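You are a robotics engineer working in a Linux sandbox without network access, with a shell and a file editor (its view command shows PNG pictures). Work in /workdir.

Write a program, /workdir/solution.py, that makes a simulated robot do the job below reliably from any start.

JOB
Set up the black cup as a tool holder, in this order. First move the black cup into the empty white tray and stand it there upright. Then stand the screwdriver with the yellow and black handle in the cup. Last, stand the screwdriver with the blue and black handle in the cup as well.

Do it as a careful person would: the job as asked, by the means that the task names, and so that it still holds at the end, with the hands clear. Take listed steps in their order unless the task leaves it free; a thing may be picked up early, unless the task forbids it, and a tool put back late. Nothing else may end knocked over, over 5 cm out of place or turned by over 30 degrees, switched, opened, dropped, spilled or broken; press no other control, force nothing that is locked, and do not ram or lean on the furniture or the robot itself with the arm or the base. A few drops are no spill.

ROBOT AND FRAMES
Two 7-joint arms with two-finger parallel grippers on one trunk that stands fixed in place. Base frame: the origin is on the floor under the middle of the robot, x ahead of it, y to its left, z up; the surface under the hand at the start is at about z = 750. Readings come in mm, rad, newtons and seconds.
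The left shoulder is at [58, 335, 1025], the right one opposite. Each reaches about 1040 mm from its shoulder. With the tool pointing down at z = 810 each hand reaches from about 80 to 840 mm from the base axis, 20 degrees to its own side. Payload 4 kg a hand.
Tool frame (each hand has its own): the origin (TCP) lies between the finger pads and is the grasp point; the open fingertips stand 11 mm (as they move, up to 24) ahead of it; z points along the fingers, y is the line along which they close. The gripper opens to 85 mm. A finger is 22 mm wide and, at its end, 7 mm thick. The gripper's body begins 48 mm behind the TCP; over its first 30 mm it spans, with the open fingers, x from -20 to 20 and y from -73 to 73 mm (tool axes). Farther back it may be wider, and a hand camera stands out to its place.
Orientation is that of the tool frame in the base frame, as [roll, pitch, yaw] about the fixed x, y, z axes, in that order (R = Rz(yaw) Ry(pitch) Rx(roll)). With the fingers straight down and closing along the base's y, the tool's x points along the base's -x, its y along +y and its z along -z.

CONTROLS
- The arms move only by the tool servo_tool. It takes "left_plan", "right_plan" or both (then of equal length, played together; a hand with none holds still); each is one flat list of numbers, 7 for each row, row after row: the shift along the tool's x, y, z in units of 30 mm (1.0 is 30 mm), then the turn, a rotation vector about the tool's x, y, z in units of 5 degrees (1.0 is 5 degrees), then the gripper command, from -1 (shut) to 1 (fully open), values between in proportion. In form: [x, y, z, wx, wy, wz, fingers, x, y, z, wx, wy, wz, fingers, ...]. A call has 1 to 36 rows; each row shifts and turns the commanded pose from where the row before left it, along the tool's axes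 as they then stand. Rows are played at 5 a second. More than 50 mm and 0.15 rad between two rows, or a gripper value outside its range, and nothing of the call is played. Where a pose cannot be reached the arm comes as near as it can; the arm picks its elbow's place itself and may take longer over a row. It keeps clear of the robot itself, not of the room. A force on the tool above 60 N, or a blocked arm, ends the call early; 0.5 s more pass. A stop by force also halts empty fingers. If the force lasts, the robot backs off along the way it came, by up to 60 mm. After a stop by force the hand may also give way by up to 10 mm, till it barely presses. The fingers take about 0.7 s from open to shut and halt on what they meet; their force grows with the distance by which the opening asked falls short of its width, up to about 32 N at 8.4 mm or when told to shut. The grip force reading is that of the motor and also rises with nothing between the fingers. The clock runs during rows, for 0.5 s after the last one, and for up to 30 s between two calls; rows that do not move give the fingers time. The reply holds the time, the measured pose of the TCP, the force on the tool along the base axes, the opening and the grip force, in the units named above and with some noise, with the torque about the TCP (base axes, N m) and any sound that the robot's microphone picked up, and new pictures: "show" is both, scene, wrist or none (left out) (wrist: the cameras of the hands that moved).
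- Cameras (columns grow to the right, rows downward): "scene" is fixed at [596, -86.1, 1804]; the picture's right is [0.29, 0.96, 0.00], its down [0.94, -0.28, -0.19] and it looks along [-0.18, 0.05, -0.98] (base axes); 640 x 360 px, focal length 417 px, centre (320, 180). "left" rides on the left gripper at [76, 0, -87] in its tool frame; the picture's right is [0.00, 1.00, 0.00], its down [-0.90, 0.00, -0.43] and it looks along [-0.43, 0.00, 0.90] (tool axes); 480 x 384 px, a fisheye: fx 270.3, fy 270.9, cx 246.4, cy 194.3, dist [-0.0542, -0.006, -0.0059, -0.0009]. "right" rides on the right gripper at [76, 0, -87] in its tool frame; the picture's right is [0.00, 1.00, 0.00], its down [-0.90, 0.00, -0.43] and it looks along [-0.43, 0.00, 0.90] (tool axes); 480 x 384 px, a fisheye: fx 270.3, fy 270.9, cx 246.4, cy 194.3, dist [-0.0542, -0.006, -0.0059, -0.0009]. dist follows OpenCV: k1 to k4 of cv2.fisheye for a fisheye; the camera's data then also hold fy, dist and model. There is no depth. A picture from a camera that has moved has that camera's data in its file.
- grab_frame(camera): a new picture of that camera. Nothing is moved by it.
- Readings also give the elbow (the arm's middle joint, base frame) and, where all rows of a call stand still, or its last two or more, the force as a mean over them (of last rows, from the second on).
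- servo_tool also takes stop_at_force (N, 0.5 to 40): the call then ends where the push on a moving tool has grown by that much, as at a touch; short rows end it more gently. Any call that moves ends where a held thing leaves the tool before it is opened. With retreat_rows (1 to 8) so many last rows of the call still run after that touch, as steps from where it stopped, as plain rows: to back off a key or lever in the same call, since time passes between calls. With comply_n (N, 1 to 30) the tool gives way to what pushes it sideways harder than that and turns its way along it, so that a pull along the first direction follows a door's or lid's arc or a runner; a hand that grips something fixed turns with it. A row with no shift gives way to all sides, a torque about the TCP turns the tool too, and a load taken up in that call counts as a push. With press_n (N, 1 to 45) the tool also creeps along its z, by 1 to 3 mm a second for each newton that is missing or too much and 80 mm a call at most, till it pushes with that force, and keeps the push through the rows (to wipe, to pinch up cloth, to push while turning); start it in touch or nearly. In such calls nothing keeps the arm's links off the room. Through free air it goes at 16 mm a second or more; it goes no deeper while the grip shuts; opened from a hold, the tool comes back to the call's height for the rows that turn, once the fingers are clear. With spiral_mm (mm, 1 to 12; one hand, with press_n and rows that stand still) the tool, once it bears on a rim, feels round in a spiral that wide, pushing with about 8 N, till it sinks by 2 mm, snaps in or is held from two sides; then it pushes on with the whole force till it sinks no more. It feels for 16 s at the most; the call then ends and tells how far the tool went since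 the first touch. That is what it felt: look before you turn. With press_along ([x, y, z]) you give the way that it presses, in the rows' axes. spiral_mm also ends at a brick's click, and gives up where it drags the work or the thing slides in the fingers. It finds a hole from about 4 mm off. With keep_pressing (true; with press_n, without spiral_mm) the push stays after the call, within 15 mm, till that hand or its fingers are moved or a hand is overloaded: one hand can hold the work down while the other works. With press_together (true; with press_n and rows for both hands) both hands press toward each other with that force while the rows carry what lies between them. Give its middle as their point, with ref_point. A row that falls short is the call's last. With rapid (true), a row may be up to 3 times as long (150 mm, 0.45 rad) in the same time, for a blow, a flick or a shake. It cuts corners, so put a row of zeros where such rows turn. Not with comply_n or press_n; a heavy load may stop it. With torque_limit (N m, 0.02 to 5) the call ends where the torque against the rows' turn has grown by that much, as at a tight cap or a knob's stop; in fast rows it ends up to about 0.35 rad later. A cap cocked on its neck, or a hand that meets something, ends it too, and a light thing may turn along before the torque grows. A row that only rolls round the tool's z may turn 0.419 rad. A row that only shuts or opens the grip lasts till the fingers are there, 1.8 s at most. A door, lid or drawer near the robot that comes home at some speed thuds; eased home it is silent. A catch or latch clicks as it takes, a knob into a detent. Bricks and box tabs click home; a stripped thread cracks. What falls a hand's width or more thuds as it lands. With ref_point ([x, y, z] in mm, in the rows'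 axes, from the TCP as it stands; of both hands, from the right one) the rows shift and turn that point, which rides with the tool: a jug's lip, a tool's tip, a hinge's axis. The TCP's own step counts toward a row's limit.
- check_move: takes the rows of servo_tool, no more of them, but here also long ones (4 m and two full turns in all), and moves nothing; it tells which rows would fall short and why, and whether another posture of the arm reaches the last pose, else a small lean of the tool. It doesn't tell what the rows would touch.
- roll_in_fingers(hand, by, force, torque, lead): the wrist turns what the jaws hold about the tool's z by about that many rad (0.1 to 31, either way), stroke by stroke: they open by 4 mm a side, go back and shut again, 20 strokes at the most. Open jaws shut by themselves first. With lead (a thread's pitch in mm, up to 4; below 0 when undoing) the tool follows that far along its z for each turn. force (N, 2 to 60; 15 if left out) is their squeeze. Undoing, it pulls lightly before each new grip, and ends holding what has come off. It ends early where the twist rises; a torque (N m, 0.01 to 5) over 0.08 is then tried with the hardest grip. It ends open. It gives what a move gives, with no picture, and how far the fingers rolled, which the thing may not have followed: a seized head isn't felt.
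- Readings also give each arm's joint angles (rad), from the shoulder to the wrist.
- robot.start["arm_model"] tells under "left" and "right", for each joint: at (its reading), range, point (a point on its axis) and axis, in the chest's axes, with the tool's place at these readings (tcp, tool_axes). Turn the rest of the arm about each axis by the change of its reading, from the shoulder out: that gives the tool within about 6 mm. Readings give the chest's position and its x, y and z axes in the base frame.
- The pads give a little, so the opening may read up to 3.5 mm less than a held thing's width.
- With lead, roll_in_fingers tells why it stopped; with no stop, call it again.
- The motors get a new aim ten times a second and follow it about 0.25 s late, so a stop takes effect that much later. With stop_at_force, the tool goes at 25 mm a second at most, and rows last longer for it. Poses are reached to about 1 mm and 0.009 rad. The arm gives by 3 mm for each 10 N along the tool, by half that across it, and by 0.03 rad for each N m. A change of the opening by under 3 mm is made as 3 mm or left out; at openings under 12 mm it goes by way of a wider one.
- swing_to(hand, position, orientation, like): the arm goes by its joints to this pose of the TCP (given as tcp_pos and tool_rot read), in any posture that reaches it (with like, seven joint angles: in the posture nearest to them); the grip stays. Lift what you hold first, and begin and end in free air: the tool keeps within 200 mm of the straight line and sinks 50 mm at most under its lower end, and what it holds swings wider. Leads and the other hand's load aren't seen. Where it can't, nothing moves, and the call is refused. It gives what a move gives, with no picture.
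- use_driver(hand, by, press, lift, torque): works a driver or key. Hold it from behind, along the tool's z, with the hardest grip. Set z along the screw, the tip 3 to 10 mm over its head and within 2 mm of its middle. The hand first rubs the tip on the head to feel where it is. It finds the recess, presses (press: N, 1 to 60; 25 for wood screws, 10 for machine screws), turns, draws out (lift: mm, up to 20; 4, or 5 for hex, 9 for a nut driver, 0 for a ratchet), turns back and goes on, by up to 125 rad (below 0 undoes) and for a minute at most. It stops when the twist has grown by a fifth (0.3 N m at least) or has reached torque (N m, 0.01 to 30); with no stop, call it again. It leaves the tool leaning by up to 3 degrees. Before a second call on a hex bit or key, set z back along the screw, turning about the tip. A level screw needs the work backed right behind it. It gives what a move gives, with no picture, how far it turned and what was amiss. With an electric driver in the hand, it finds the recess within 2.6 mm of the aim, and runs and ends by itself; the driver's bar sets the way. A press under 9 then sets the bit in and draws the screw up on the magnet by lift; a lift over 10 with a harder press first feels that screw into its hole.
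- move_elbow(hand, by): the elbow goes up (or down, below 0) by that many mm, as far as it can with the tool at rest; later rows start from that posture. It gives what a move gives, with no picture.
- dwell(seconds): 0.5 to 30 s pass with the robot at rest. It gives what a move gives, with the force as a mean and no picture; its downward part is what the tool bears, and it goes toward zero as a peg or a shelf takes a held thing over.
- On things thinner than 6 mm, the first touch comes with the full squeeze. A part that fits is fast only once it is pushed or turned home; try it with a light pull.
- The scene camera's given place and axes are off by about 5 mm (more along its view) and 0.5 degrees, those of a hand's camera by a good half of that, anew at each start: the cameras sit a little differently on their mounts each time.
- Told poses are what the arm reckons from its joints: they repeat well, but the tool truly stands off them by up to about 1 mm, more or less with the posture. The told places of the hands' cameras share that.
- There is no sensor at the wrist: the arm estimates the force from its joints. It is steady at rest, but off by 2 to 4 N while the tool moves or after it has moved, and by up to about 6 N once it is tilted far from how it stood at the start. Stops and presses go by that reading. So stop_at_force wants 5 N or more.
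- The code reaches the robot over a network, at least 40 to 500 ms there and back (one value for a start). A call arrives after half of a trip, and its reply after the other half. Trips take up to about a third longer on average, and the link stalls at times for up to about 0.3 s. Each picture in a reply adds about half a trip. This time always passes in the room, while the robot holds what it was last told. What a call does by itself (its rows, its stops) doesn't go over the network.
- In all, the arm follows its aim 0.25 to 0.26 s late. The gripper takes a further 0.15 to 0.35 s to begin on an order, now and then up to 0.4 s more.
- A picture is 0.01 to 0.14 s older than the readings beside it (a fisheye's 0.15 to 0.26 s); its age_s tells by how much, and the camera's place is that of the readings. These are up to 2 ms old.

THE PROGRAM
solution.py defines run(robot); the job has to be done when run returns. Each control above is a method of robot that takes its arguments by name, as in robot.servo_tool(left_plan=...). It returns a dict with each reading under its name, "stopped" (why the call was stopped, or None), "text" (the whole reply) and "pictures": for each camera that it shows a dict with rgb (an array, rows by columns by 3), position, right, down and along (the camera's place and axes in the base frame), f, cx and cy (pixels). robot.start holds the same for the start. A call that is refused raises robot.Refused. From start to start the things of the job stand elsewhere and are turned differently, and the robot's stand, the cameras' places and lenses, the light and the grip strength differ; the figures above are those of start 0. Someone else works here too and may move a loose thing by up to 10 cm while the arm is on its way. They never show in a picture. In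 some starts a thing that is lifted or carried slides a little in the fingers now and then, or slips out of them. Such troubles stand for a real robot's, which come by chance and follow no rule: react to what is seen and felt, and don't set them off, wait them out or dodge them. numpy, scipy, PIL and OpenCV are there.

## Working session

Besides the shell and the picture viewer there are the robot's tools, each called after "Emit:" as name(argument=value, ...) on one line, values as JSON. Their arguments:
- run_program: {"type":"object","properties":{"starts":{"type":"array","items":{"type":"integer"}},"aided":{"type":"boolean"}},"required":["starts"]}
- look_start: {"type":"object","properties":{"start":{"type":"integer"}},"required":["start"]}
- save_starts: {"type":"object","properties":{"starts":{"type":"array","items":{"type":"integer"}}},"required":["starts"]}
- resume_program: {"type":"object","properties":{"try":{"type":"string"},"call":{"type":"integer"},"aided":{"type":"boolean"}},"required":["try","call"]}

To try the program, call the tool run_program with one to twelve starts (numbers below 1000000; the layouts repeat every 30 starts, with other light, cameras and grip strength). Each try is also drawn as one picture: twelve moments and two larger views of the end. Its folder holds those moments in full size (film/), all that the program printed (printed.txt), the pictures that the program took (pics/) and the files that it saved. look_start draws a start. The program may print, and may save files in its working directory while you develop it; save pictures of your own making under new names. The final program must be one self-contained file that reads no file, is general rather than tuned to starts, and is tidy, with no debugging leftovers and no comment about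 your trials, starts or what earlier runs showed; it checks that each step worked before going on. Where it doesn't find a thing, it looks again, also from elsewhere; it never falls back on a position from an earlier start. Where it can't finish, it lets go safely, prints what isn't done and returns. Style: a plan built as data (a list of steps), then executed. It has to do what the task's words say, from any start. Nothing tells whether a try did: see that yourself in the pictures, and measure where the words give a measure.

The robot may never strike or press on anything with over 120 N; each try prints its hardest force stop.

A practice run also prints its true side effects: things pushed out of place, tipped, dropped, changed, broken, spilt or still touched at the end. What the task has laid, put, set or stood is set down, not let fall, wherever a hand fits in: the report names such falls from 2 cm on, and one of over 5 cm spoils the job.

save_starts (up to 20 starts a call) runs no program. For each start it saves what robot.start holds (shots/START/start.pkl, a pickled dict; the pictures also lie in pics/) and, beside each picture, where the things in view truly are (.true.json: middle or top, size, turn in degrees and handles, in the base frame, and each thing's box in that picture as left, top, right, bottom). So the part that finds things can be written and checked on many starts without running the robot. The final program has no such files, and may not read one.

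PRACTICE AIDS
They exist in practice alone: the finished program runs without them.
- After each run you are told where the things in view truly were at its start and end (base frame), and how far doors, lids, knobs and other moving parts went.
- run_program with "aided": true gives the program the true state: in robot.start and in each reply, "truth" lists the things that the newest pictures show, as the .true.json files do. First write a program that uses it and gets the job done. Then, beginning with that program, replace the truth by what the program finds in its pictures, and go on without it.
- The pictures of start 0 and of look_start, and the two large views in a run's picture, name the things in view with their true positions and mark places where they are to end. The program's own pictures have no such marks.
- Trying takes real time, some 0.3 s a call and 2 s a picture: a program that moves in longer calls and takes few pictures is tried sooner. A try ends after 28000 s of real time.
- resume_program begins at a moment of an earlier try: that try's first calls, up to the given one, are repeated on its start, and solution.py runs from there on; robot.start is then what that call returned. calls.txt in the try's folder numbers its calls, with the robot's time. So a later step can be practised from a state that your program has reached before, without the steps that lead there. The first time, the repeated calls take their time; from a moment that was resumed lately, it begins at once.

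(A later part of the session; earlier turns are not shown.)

View /tmp/m0.png

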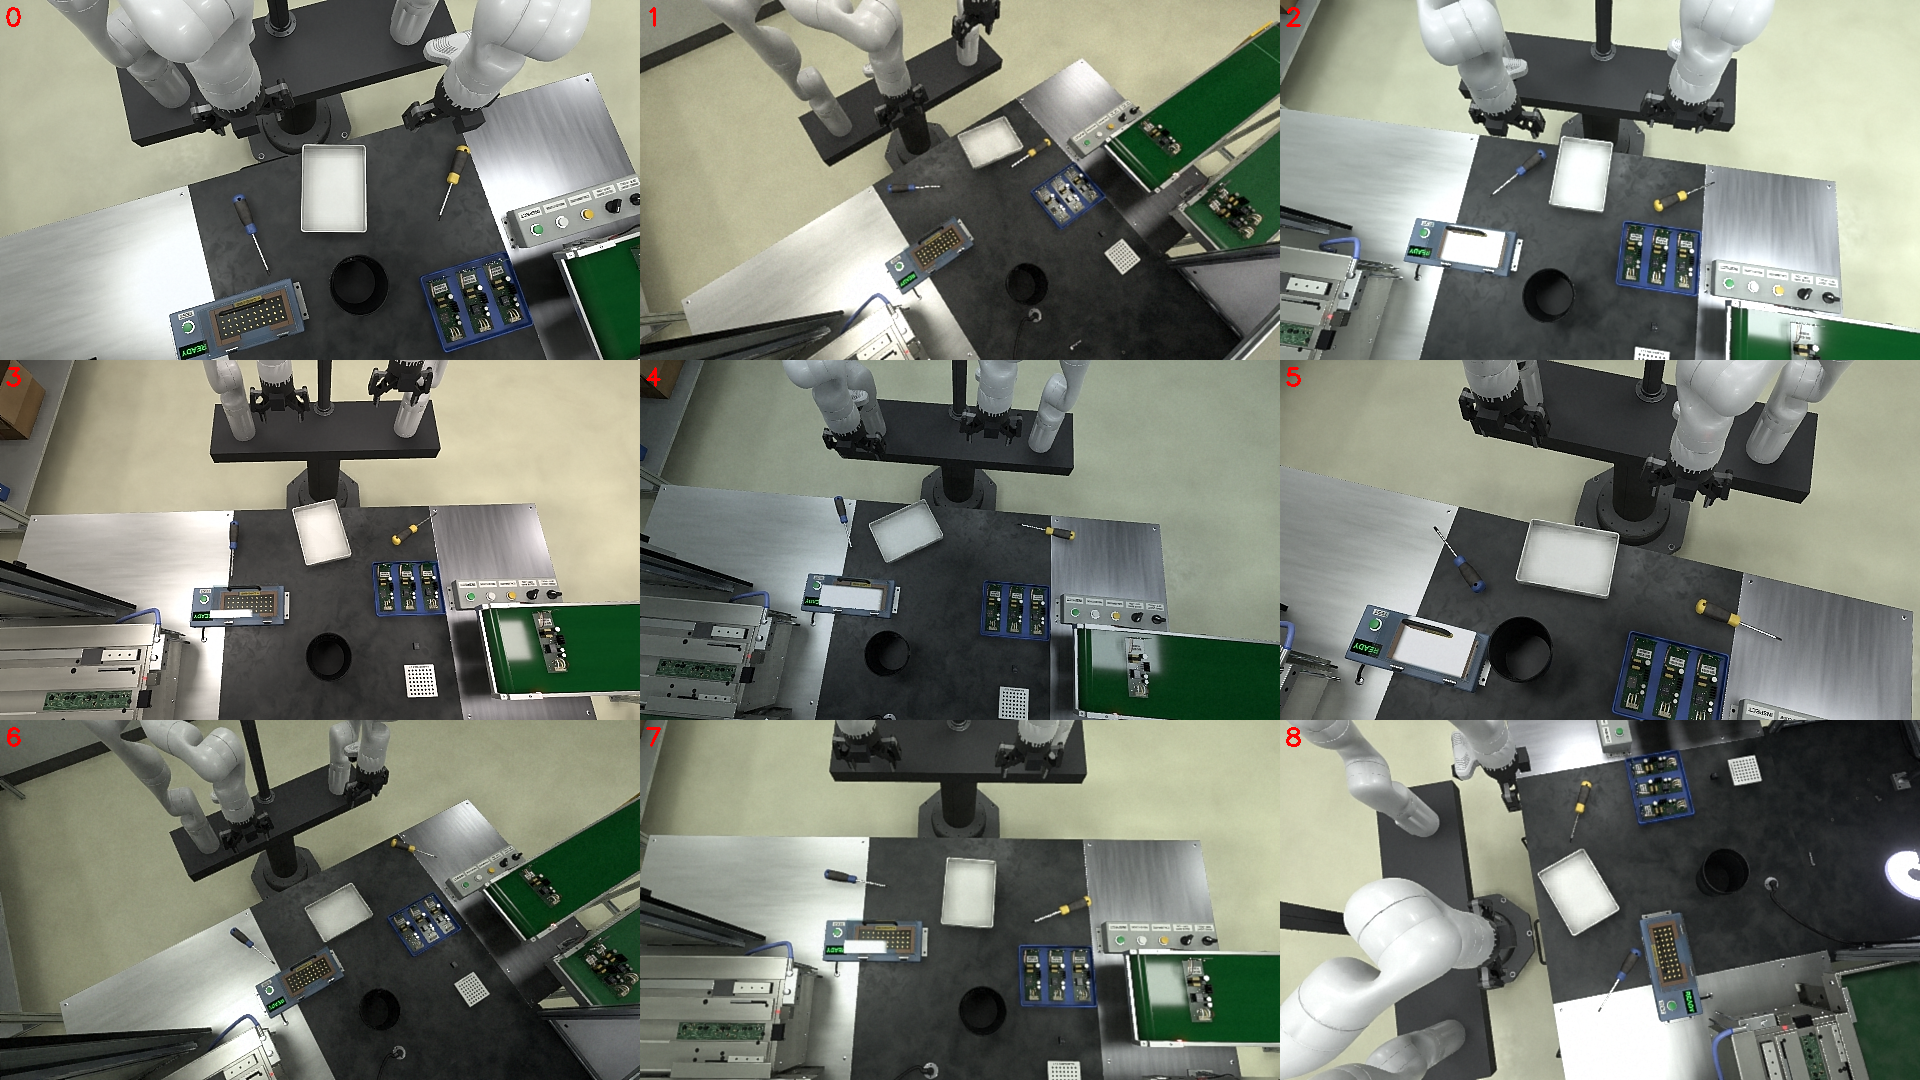

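View /tmp/m1.png

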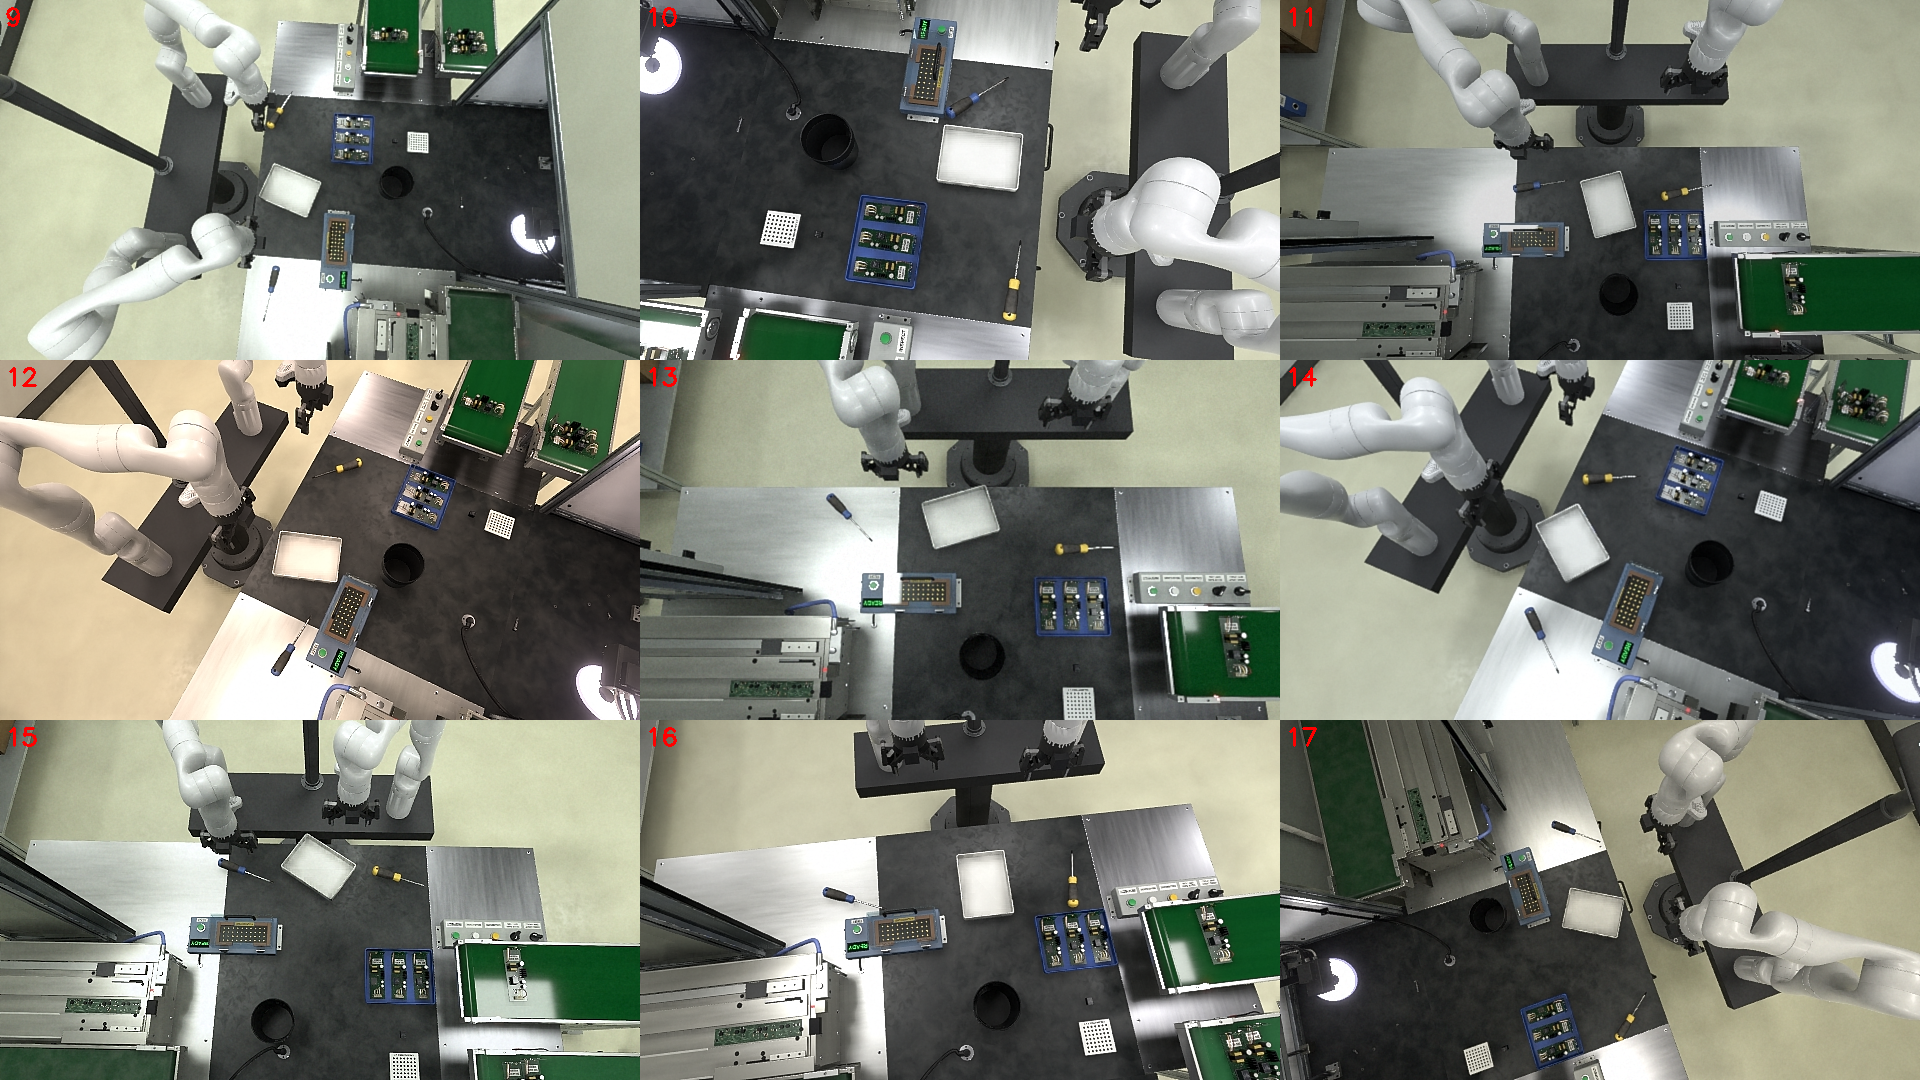

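View /tmp/m2.png

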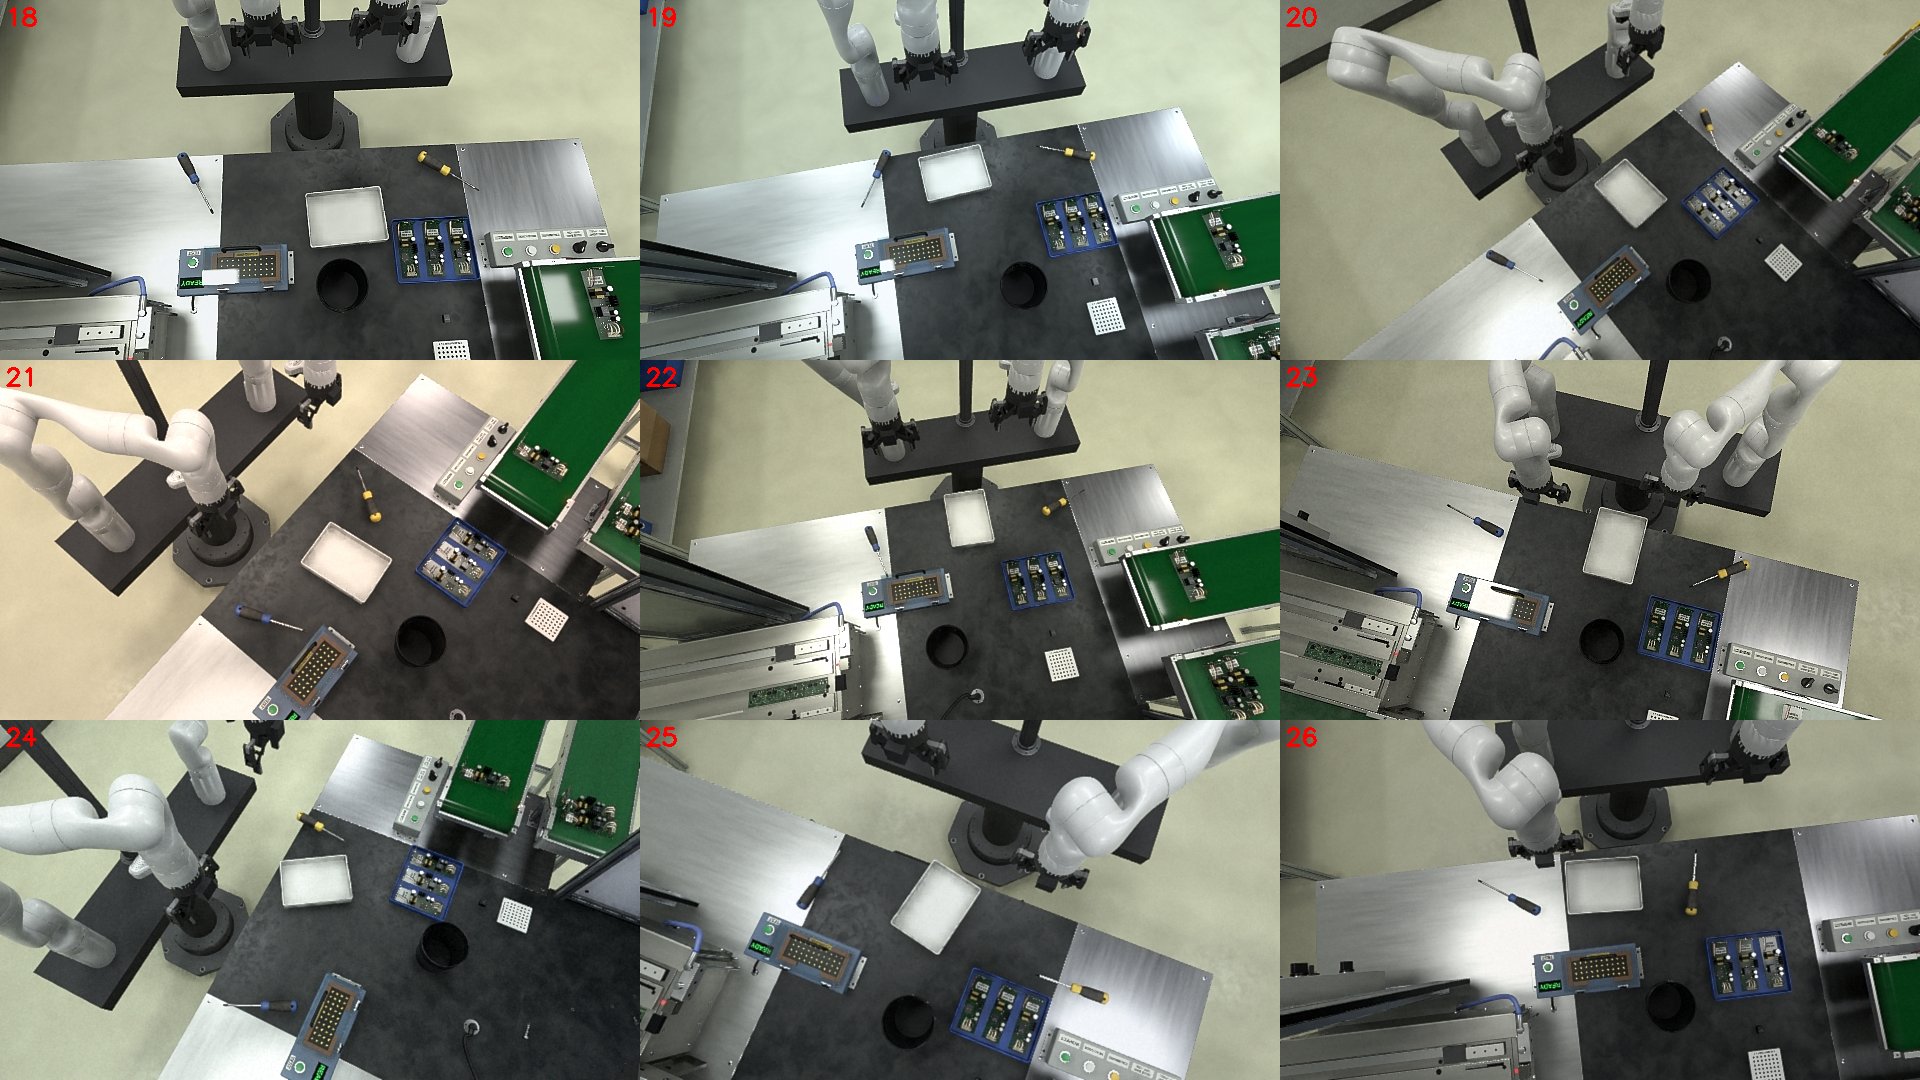

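Emit:
look_start(start=1)

```text
time_s: 0.0
left_tcp_pos: [349.7, 139.2, 1194.6]
left_tool_rot: [3.142, 0.002, 3.141]
left_wrist_force: [0.0, 0.0, 0.0]
left_ft_torque: [0.0, 0.0, 0.0]
left_finger_gap: 85.1
left_finger_force: 0.1
left_joint angles: [0.564, 0.089, -0.017, 1.288, 0.002, 1.763, 2.562]
left_elbow: [95.0, 314.2, 1444.0]
right_tcp_pos: [432.9, -154.3, 1142.2]
right_tool_rot: [3.142, 0.0, 3.14]
right_wrist_force: [0.0, 0.0, 0.0]
right_ft_torque: [0.0, 0.0, 0.0]
right_finger_gap: 85.1
right_finger_force: 0.1
right_joint angles: [-0.01, 0.297, -0.649, 1.26, 0.178, 1.641, 2.536]
right_elbow: [179.3, -337.9, 1427.9]
chest position: [0.0, 0.1, 1024.8]
chest axes: [[1.0, -0.0002, 0.0], [0.0002, 1.0, 0.0], [0.0, 0.0, 1.0]]
pictures: runs/003_start1/pics/000_scene.png, runs/003_start1/pics/000_right.png, runs/003_start1/pics/000_left.png
```

```bash
cd /workdir; cat > mont2.py <<'E'
import pickle,json,numpy as np,cv2,sys
from PIL import Image
ims=[]
for i in [1,5,10,12,15,16]:
    s=pickle.load(open(f'shots/{i}/start.pkl','rb'))
    for c in ['right','left']:
        im=s['pictures'][c]['rgb'].copy()
        cv2.putText(im,str(i)+c,(5,25),0,0.8,(255,0,0),2)
        ims.append(im)
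Image.fromarray(np.vstack([np.hstack(ims[r*4:r*4+4]) for r in range(3)])).save(f'/tmp/w.png')
E
python3 mont2.py; ls runs/*; which gcc g++ ; python3 -c "import mujoco" ; python3 -V
```

```text
pics
Python 3.13.15which: no gcc in (/usr/local/sbin:/usr/local/bin:/usr/sbin:/usr/bin:/sbin:/bin)
which: no g++ in (/usr/local/sbin:/usr/local/bin:/usr/sbin:/usr/bin:/sbin:/bin)
```

View /tmp/w.png

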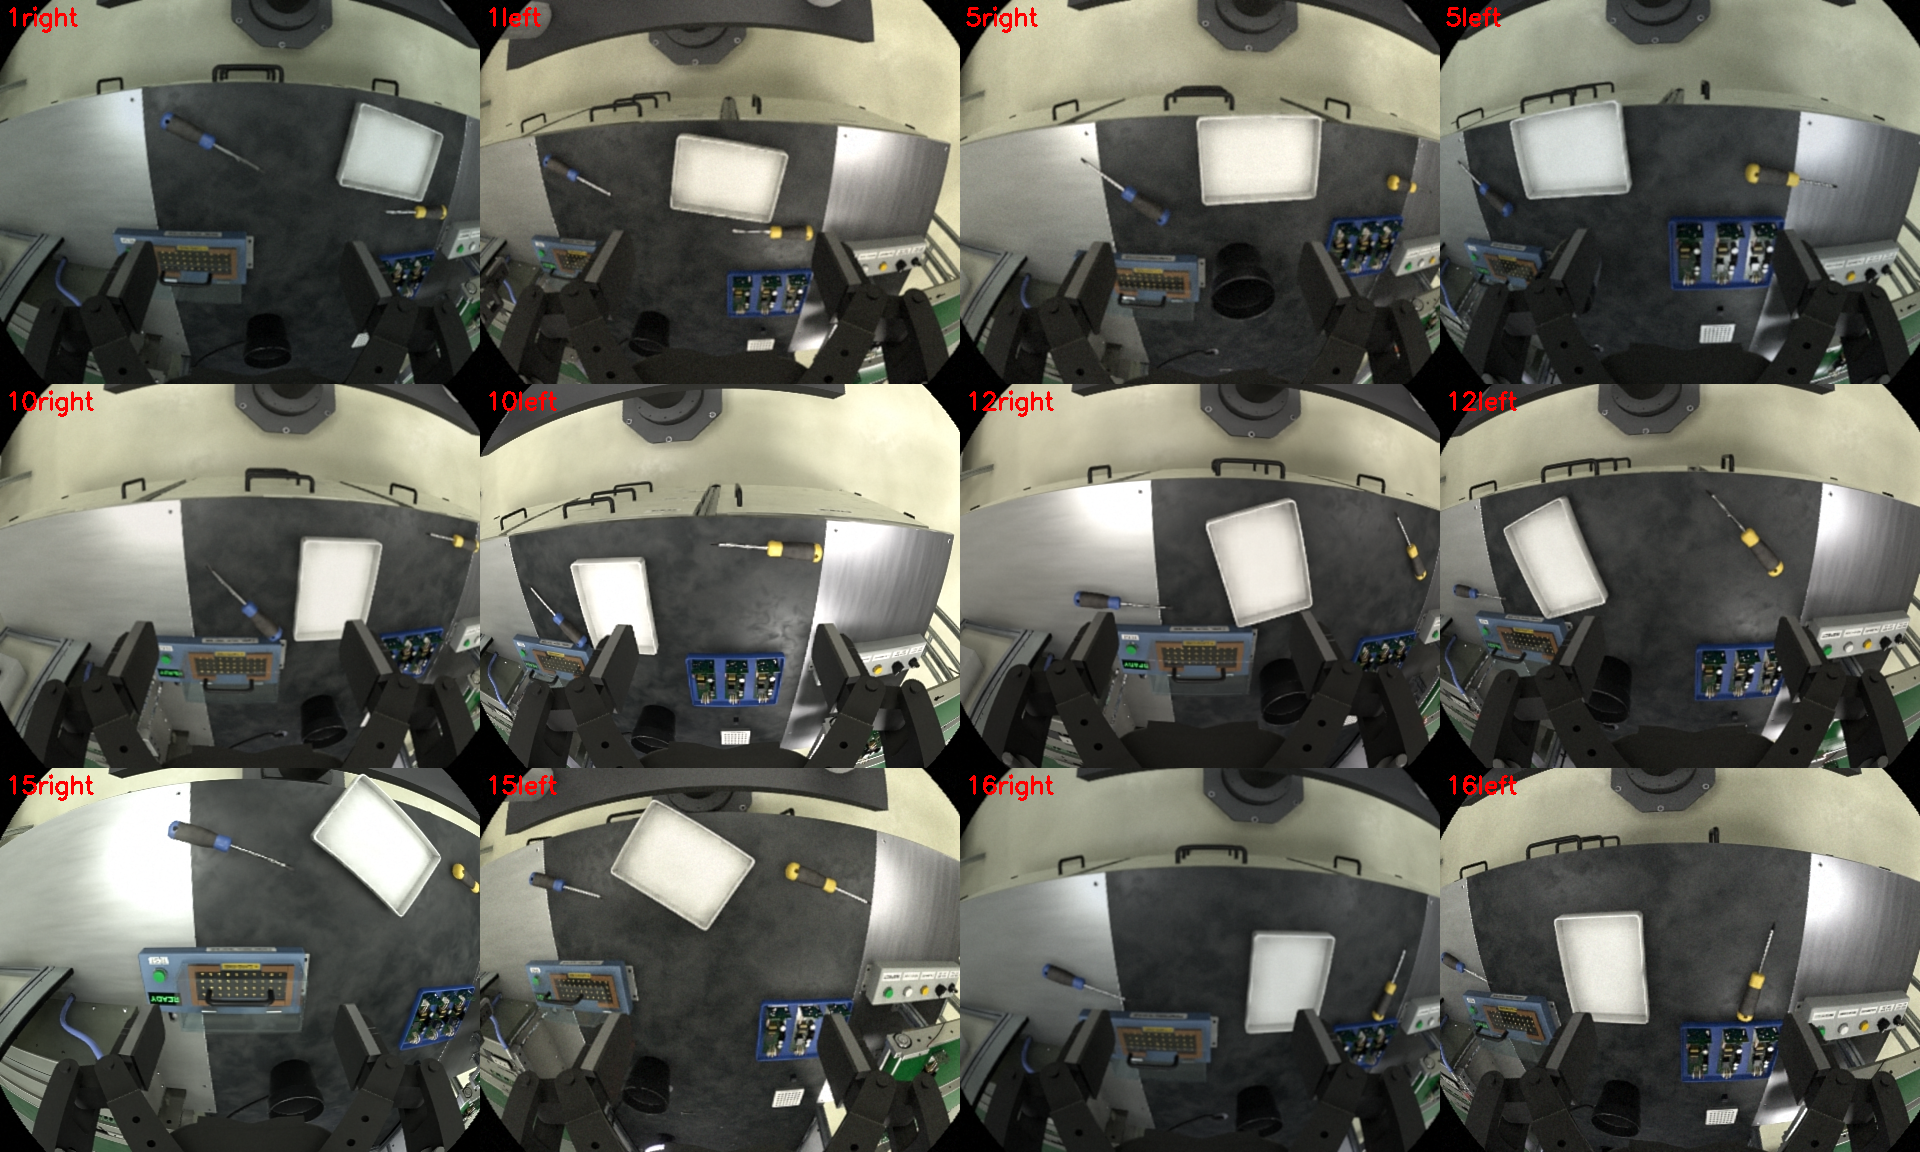

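```bash
cd /workdir; mkdir -p dev; cat > dev/base.py <<'E'
import numpy as np, cv2, pickle
from scipy.spatial.transform import Rotation as Rot
def unit(v):
    v=np.asarray(v,float); return v/np.linalg.norm(v)
def tool_R(z,xhint):
    z=unit(z); x=unit(np.asarray(xhint,float)-z*np.dot(xhint,z)); return np.column_stack([x,np.cross(z,x),z])
class Bot:
    def __init__(s,robot):
        s.r=robot; s.last=robot.start; s.grip={'left':1.,'right':1.}; s.n=0
    def pose(s,h):
        return np.array(s.last[h+'_tcp_pos'],float),Rot.from_euler('xyz',s.last[h+'_tool_rot']).as_matrix()
    def rows(s,h,ways,step=40,ang=0.12):
        p,R=s.pose(h); out=[]
        for q,S in ways:
            q=np.asarray(q,float)
            w=Rot.from_matrix(R.T@S).as_rotvec()
            n=int(max(1,np.ceil(np.linalg.norm(q-p)/step),np.ceil(np.linalg.norm(w)/ang)))
            d=(q-p)/n
            for i in range(n):
                out.append(list(R.T@d/30)+list(np.degrees(w/n)/5)+[s.grip[h]])
                R=R@Rot.from_rotvec(w/n).as_matrix()
            p=q
        return out
    def move(s,h,ways,step=40,ang=0.12,**kw):
        rows=s.rows(h,ways,step,ang)
        for i in range(0,len(rows),36):
            s.last=s.r.servo_tool(**{h+'_plan':[float(v) for r in rows[i:i+36] for v in r]},**kw)
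            if s.last['stopped']: print('STOP',s.last['stopped']); break
        p,R=s.pose(h)
        print(h,'at',p,'err',np.round(p-ways[-1][0],1),np.round(np.degrees(Rot.from_matrix(R.T@ways[-1][1]).magnitude()),2),'q',s.last[h+'_joint angles'],'F',s.last[h+'_wrist_force'],'T',s.last[h+'_ft_torque'],'gap',s.last[h+'_finger_gap'],s.last[h+'_finger_force'])
        return s.last
    def check(s,h,ways):
        rows=s.rows(h,ways,1000,3)
        return s.r.check_move(**{h+'_plan':[float(v) for r in rows for v in r]})
    def fingers(s,h,g,n=4):
        s.grip[h]=g
        s.last=s.r.servo_tool(**{h+'_plan':[0,0,0,0,0,0,g]*n})
        print(h,'gap',s.last[h+'_finger_gap'],s.last[h+'_finger_force'],'F',s.last[h+'_wrist_force'],'T',s.last[h+'_ft_torque'],s.last['stopped'])
    def look(s,c):
        r=s.r.grab_frame(camera=c); s.seen=r
        return r['pictures'][c]
def truth(r):
    return {t['name']:t for t in r['truth']}
E
cat > dev/e1.py <<'E'
def run(robot):
    b=Bot(robot); print(type(robot.start['truth'])); T=truth(robot.start); print(T)
    D=tool_R([0,0,-1],[-1,0,0])
    hy=np.array(T['cross screwdriver']['handles'][0]); hb=np.array(T['flat screwdriver']['handles'][0]); c=np.array(T['cup']['centre'])
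    r=b.move('left',[(hy+[40,0,150],D)]); print(r['text']); print(r.keys())
    b.look('left'); print(b.seen['text'], b.seen.keys())
    b.move('left',[(hy+[30,0,50],D)]); b.look('left')
    b.move('left',[(hy+[30,0,300],D)])
    b.move('right',[(hb+[60,0,150],D)]); b.look('right')
    b.move('right',[(hb+[40,0,50],D)]); b.look('right')
    b.move('right',[(hb+[40,0,250],D)])
    r=b.check('right',[(np.array([990,-100,880]),D)]); print(r)
    r=b.check('right',[(np.array([600,-100,980]),D)]); print(r)
    r=b.check('right',[(np.array([600,-100,980]),tool_R([0,0,-1],[0,1,0])),(np.array([600,-100,980]),tool_R([0,0,-1],[1,0,0]))]); print(r)
    r=b.check('right',[(np.array([600,-100,980]),tool_R([0,0,-1],[0,-1,0])),(np.array([600,-100,980]),tool_R([0,0,-1],[1,0,0]))]); print(r)
    b.move('right',[(np.array([c[0]-120,c[1],960]),D)]); b.look('right')
    b.move('right',[(np.array([c[0]+50,c[1],960]),D)]); b.look('right')
    b.fingers('right',-1); b.look('right'); b.look('scene')
    b.fingers('right',0); b.look('right')
    b.move('right',[(np.array([450,-100,1000]),D)])
    R=tool_R([0.7,0,-0.7],[-1,0,0])
    b.move('right',[(np.array([560,-10,900]),R)]); b.fingers('right',1); b.look('right'); b.look('left');b.look('scene')
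E
cat dev/base.py dev/e1.py > solution.py
```

```text
(no output)
```

Emit:
run_program(starts=[0], aided=true)

```text
start 0: the program ran to its end; ended at 31 s after 29 calls; force stops 0; side effects: none; picture: runs/004_start0/film.png
truly, at the start (base frame, mm): cup middle [669.0, -11.0, 813.0], turned -175.0 degrees; parts tray middle [435.0, 6.0, 765.0], turned 73.0 degrees; cross screwdriver middle [506.0, 297.0, 765.0], turned -37.0 degrees; flat screwdriver middle [491.0, -217.0, 765.0], turned 7.0 degrees
truly, at the end (base frame, mm): cup middle [669.0, -11.0, 813.0], turned -175.0 degrees; parts tray middle [435.0, 6.0, 765.0], turned 73.0 degrees; cross screwdriver middle [506.0, 297.0, 765.0], turned -37.0 degrees; flat screwdriver middle [491.0, -217.0, 765.0], turned 7.0 degrees; tester hood middle [673.0, -265.0, 837.0], turned to -0.0 degrees (shut 0.0, open 92.0); power board middle [791.0, 182.0, 781.0], turned -90.0 degrees; inspect button middle [672.0, 440.0, 808.0], slid to -0.0 (shut 0.0, open 3.0); read code button middle [672.0, 505.0, 808.0], slid to -0.0 (shut 0.0, open 3.0); tool drawer middle [492.0, -153.0, 578.0], slid to 0.0 (shut 0.0, open 380.0); power board middle [791.0, 255.0, 781.0], turned -92.0 degrees; plug-in relay middle [809.0, 244.0, 771.0], turned -92.0 degrees; board tray middle [791.0, 255.0, 761.0], turned -90.0 degrees; calibrate button middle [672.0, 570.0, 808.0], slid to -0.0 (shut 0.0, open 3.0); power board middle [821.0, 553.0, 977.0], turned -89.0 degrees; power board middle [791.0, 328.0, 781.0], turned -89.0 degrees; plug-in relay middle [839.0, 544.0, 967.0], turned -89.0 degrees
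truly, parts that move: inspect button slides from 0 (shut) to 3 (open) mm: -0 at the start, -0 to -0 on the way, -0 at the end; read code button slides from 0 (shut) to 3 (open) mm: -0 at the start, -0 to -0 on the way, -0 at the end; calibrate button slides from 0 (shut) to 3 (open) mm: -0 at the start, -0 to -0 on the way, -0 at the end; blue bar lamp switch turns from -35 (shut) to 35 (open) degrees: 35 at the start, 35 to 35 on the way, 35 at the end; ring light dial turns from -100 (shut) to 100 (open) degrees: 100 at the start, 100 to 100 on the way, 100 at the end; tester hood turns from 0 (shut) to 92 (open) degrees: -0 at the start, -0 to -0 on the way, -0 at the end; test button slides from 0 (shut) to 3 (open) mm: -0 at the start, -0 to -0 on the way, -0 at the end; tool drawer slides from 0 (shut) to 380 (open) mm: 0 at the start, 0 to 0 on the way, 0 at the end
0, 3.0]}, {'name': 'test button', 'centre': [655.0, -410.0, 794.0], 'handles': [[655.0, -410.0, 798.0]], 'moves': 'slides', 'axis': [0.0, 0.0, -1.0], 'now': -0.0, 'shut_open': [0.0, 3.0]}, {'name': 'read code button', 'centre': [672.0, 505.0, 808.0], 'handles': [[672.0, 505.0, 812.0]], 'moves': 'slides', 'axis': [0.0, 0.0, -1.0], 'now': -0.0, 'shut_open': [0.0, 3.0]}, {'name': 'calibrate button', 'centre': [672.0, 570.0, 808.0], 'handles': [[672.0, 570.0, 812.0]], 'moves': 'slides', 'axis': [0.0, 0.0, -1.0], 'now': -0.0, 'shut_open': [0.0, 3.0]}, {'name': 'power board', 'centre': [821.0, 553.0, 977.0], 'size': [50.0, 150.0, 55.0], 'yaw': -89.0, 'tilt': 0, 'foot_top_z': [950.0, 1005.0]}, {'name': 'power board', 'centre': [791.0, 328.0, 781.0], 'size': [50.0, 150.0, 55.0], 'yaw': -89.0, 'tilt': 0, 'foot_top_z': [754.0, 809.0]}, {'name': 'power board', 'centre': [791.0, 255.0, 781.0], 'size': [50.0, 150.0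, 55.0], 'yaw': -92.0, 'tilt': 0, 'foot_top_z': [754.0, 809.0]}, {'name': 'blue bar lamp switch', 'centre': [672.0, 635.0, 814.0], 'handles': [[672.0, 635.0, 819.0]], 'moves': 'turns', 'axis': [0.0, 0.0, -1.0], 'pivot': [672.0, 635.0, 800.0], 'now': 35.0, 'shut_open': [-35.0, 35.0]}, {'name': 'plug-in relay', 'centre': [809.0, 318.0, 771.0], 'size': [16.0, 21.0, 19.0], 'yaw': -89.0, 'tilt': 0, 'foot_top_z': [762.0, 781.0]}, {'name': 'board tray', 'centre': [791.0, 255.0, 761.0], 'size': [225.0, 180.0, 22.0], 'yaw': -90.0, 'tilt': 0, 'foot_top_z': [750.0, 772.0]}, {'name': 'plug-in relay', 'centre': [809.0, 244.0, 771.0], 'size': [16.0, 21.0, 19.0], 'yaw': -92.0, 'tilt': 0, 'foot_top_z': [762.0, 781.0]}], 'pictures': {}}
right at [549.  -11.7 960.5] err [ 0.  -0.7  0.5] 0.09 q [0.469, 0.733, -0.223, 1.075, 0.154, 1.347, 2.47] F [0.3, -0.5, -1.2] T [0.13, 0.02, -0.05] gap 85.3 0.1
right at [677.1 -11.1 958.8] err [-41.9  -0.1  -1.2] 0.35 q [0.473, 1.218, -0.159, 0.042, 0.159, 1.878, 2.665] F [-0.4, 0.4, -1.2] T [-0.01, -0.06, -0.11] gap 85.3 0.1
right gap 0.0 25.6 F [-1.6, -0.3, -0.1] T [0.17, -0.19, -0.16] None
right gap 42.4 0.0 F [-1.6, -0.4, -0.1] T [0.17, -0.17, -0.16] None
right at [ 450.2 -100.   999.9] err [ 0.2  0.  -0.1] 0.31 q [0.351, 0.4, -0.262, 1.522, 0.11, 1.236, 2.515] F [-0.4, -0.2, -0.5] T [-0.01, -0.22, 0.03] gap 42.4 0.0
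right at [560.6  -9.8 900.6] err [0.6 0.2 0.6] 0.41 q [1.319, 0.688, 0.705, 1.92, 0.965, 0.175, 1.358] F [2.3, 0.9, -1.2] T [-0.05, 0.15, -0.13] gap 42.4 0.0
right gap 85.3 0.0 F [2.3, 0.8, -1.2] T [-0.03, 0.15, -0.12] None
```

```bash
cd /workdir; ls runs/004_start0 runs/004_start0/pics; cat runs/004_start0/calls.txt | cut -c1-150; python3 - <<'E'
import re
t=open('runs/004_start0/printed.txt').read()
t=re.sub(r"'truth': \[.*?\], 'pictures'","'pictures'",t)
print('\n'.join(l[:1500] for l in t.split('\n')[2:]))
E
```

```text
runs/004_start0:
calls.txt
film
film.png
pics
printed.txt
solution.py

runs/004_start0/pics:
000_left.json
000_left.png
000_right.json
000_right.png
000_scene.json
000_scene.png
002_left.json
002_left.png
004_left.json
004_left.png
008_right.json
008_right.png
010_right.json
010_right.png
018_right.json
018_right.png
020_right.json
020_right.png
023_right.json
023_right.png
024_scene.json
024_scene.png
026_right.json
026_right.png
032_right.json
032_right.png
033_left.json
033_left.png
034_scene.json
034_scene.png
1 2.0 s servo_tool
2 2.1 s grab_frame
3 3.4 s servo_tool
4 3.5 s grab_frame
5 5.5 s servo_tool
6 7.8 s servo_tool
7 7.9 s grab_frame
8 9.2 s servo_tool
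9 9.2 s grab_frame
10 11.3 s servo_tool
11 11.3 s check_move
12 11.4 s check_move
13 11.5 s check_move
14 11.6 s check_move
15 14.2 s servo_tool
16 14.3 s grab_frame
17 16.2 s servo_tool
18 16.3 s grab_frame
19 19.6 s servo_tool
20 19.7 s grab_frame
21 19.8 s grab_frame
22 21.9 s servo_tool
23 22.0 s grab_frame
24 25.4 s servo_tool
25 28.5 s servo_tool
26 30.7 s servo_tool
27 30.8 s grab_frame
28 31.0 s grab_frame
29 31.1 s grab_frame
left at [500.8 330.7 914.2] err [-0.2 -0.3 -0.8] 0.28 q [-0.588, 0.637, -0.92, 1.702, 0.557, 1.093, 2.635] F [0.2, -0.2, 1.6] T [-0.15, 0.08, 0.19] gap 85.3 0.1
time_s: 2.0
left_tcp_pos: [500.8, 330.7, 914.2]
left_tool_rot: [-3.138, -0.003, -3.14]
left_wrist_force: [0.2, -0.2, 1.6]
left_ft_torque: [-0.15, 0.08, 0.19]
left_finger_gap: 85.3
left_finger_force: 0.1
left_joint angles: [-0.588, 0.637, -0.92, 1.702, 0.557, 1.093, 2.635]
left_elbow: [260.0, 472.9, 1365.9]
right_tcp_pos: [353.9, -127.4, 1166.0]
right_tool_rot: [3.141, 0.0, 3.14]
right_wrist_force: [-0.6, 0.2, 0.3]
right_ft_torque: [0.03, -0.12, -0.01]
right_finger_gap: 85.3
right_finger_force: 0.1
right_joint angles: [0.532, 0.108, -0.079, 1.361, 0.009, 1.674, 2.531]
right_elbow: [101.1, -312.0, 1443.1]
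left joints allow a turn about the tool's z of: [0.873, -6.283]
chest position: [0.2, 0.1, 1024.7]
chest axes: [[1.0, 0.0, 0.0], [0.0, 1.0, 0.0], [0.0, 0.0, 1.0]]
dict_keys(['stopped', 'text', 'time_s', 'left_tcp_pos', 'left_tool_rot', 'left_wrist_force', 'left_ft_torque', 'left_finger_gap', 'left_finger_force', 'left_joint angles', 'left_elbow', 'right_tcp_pos', 'right_tool_rot', 'right_wrist_force', 'right_ft_torque', 'right_finger_gap', 'right_finger_force', 'right_joint angles', 'right_elbow', "left joints allow a turn about the tool's z of", 'chest position', 'chest axes', 'truth', 'pictures'])
taken dict_keys(['stopped', 'text', 'taken', 'truth', 'pictures'])
left at [491.6 331.1 815.7] err [0.6 0.1 0.7] 0.4 q [-0.508, 0.757, -0.782, 1.861, 0.724, 0.831, 2.487] F [1.3, 1.1, 2.1] T [-0.18, 0.21, 0.13] gap 85.3 0.1
left at [ 490.5  332.1 1065.2] err [-0.5  1.1  0.2] 0.12 q [-0.661, 0.464, -1.035, 1.428, 0.398, 1.47, 2.777] F [0.3, 0.2, 0.0] T [-0.12, 0.09, -0.05] gap 85.3 0.0
right at [ 491.  -225.8  914.1] err [ 0.  -0.8 -0.9] 0.18 q [0.255, 0.456, 0.03, 1.719, -0.017, 0.969, 2.922] F [-1.2, 1.0, 0.7] T [-0.14, -0.3, 0.0] gap 85.3 0.0
right at [ 471.2 -224.   815. ] err [0.2 1.  0. ] 0.04 q [0.148, 0.599, -0.145, 1.895, 0.134, 0.658, 2.766] F [0.2, -1.1, 0.9] T [0.13, -0.17, 0.01] gap 85.3 0.1
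right at [ 470.5 -224.8 1015.9] err [-0.5  0.2  0.9] 0.15 q [0.079, 0.316, -0.23, 1.588, 0.075, 1.246, 2.819] F [-0.8, 0.3, -0.8] T [0.06, -0.36, -0.09] gap 85.3 0.1
{'stopped': None, 'text': 'right hand would fall short: row 1 (row 1: joint 4 at its end (1 is at the shoulder); short by 266.0 mm and 0.0 rad; no clear posture reaches the last pose from here)', 'right hand would fall short': 'row 1 (row 1: joint 4 at its end (1 is at the shoulder); short by 266.0 mm and 0.0 rad; no clear posture reaches the last pose from here)', 'pictures': {}}
{'stopped': None, 'text': 'every row is in reach', 'every row is in reach': '', 'pictures': {}}
{'stopped': None, 'text': 'every row is in reach', 'every row is in reach': '', 'pictures': {}}
{'stopped': None, 'text': 'right hand would fall short: row 1, 2 (row 1: joint 6, 7 at its end (1 is at the shoulder); short by 55.0 mm and 0.471 rad; another posture of the arm reaches the last pose)', 'right hand would fall short': 'row 1, 2 (row 1: joint 6, 7 at its end (1 is at the shoulder); short by 55.0 mm and 0.471 rad; another posture of the arm reaches the last pose)', 'pictures': {}}
right at [549.  -11.7 960.5] err [ 0.  -0.7  0.5] 0.09 q [0.469, 0.733, -0.223, 1.075, 0.154, 1.347, 2.47] F [0.3, -0.5, -1.2] T [0.13, 0.02, -0.05] gap 85.3 0.1
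right at [677.1 -11.1 958.8] err [-41.9  -0.1  -1.2] 0.35 q [0.473, 1.218, -0.159, 0.042, 0.159, 1.878, 2.665] F [-0.4, 0.4, -1.2] T [-0.01, -0.06, -0.11] gap 85.3 0.1
right gap 0.0 25.6 F [-1.6, -0.3, -0.1] T [0.17, -0.19, -0.16] None
right gap 42.4 0.0 F [-1.6, -0.4, -0.1] T [0.17, -0.17, -0.16] None
right at [ 450.2 -100.   999.9] err [ 0.2  0.  -0.1] 0.31 q [0.351, 0.4, -0.262, 1.522, 0.11, 1.236, 2.515] F [-0.4, -0.2, -0.5] T [-0.01, -0.22, 0.03] gap 42.4 0.0
right at [560.6  -9.8 900.6] err [0.6 0.2 0.6] 0.41 q [1.319, 0.688, 0.705, 1.92, 0.965, 0.175, 1.358] F [2.3, 0.9, -1.2] T [-0.05, 0.15, -0.13] gap 42.4 0.0
right gap 85.3 0.0 F [2.3, 0.8, -1.2] T [-0.03, 0.15, -0.12] None
```

View /workdir/runs/004_start0/film.png

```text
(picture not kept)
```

```bash
cd /workdir; cat > dev/mont.py <<'E'
import sys,numpy as np,cv2,glob
def mont(files,cols,scale=1.0,gamma=1.0,out='/tmp/v.png'):
    ims=[]
    for f in files:
        im=cv2.imread(f) if isinstance(f,str) else f
        im=(255*(im/255.)**gamma).astype(np.uint8)
        im=cv2.resize(im,None,fx=scale,fy=scale,interpolation=cv2.INTER_CUBIC if scale>1 else cv2.INTER_AREA)
        if isinstance(f,str): cv2.putText(im,f.split('/')[-1][:-4],(5,15),0,0.5,(0,0,255),1)
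        ims.append(im)
    H=max(i.shape[0] for i in ims);W=max(i.shape[1] for i in ims)
    rows=(len(ims)+cols-1)//cols
    M=np.zeros((rows*H,cols*W,3),np.uint8)
    for k,im in enumerate(ims):
        M[k//cols*H:k//cols*H+im.shape[0],k%cols*W:k%cols*W+im.shape[1]]=im
    cv2.imwrite(out,M)
if __name__=='__main__':
    mont(sys.argv[4:],int(sys.argv[1]),float(sys.argv[2]),float(sys.argv[3]))
E
cd runs/004_start0/pics; python3 /workdir/dev/mont.py 3 1.35 0.7 002_left.png 004_left.png 008_right.png 010_right.png 018_right.png 020_right.png 023_right.png 032_right.png 033_left.png
```

```text
(no output)
```

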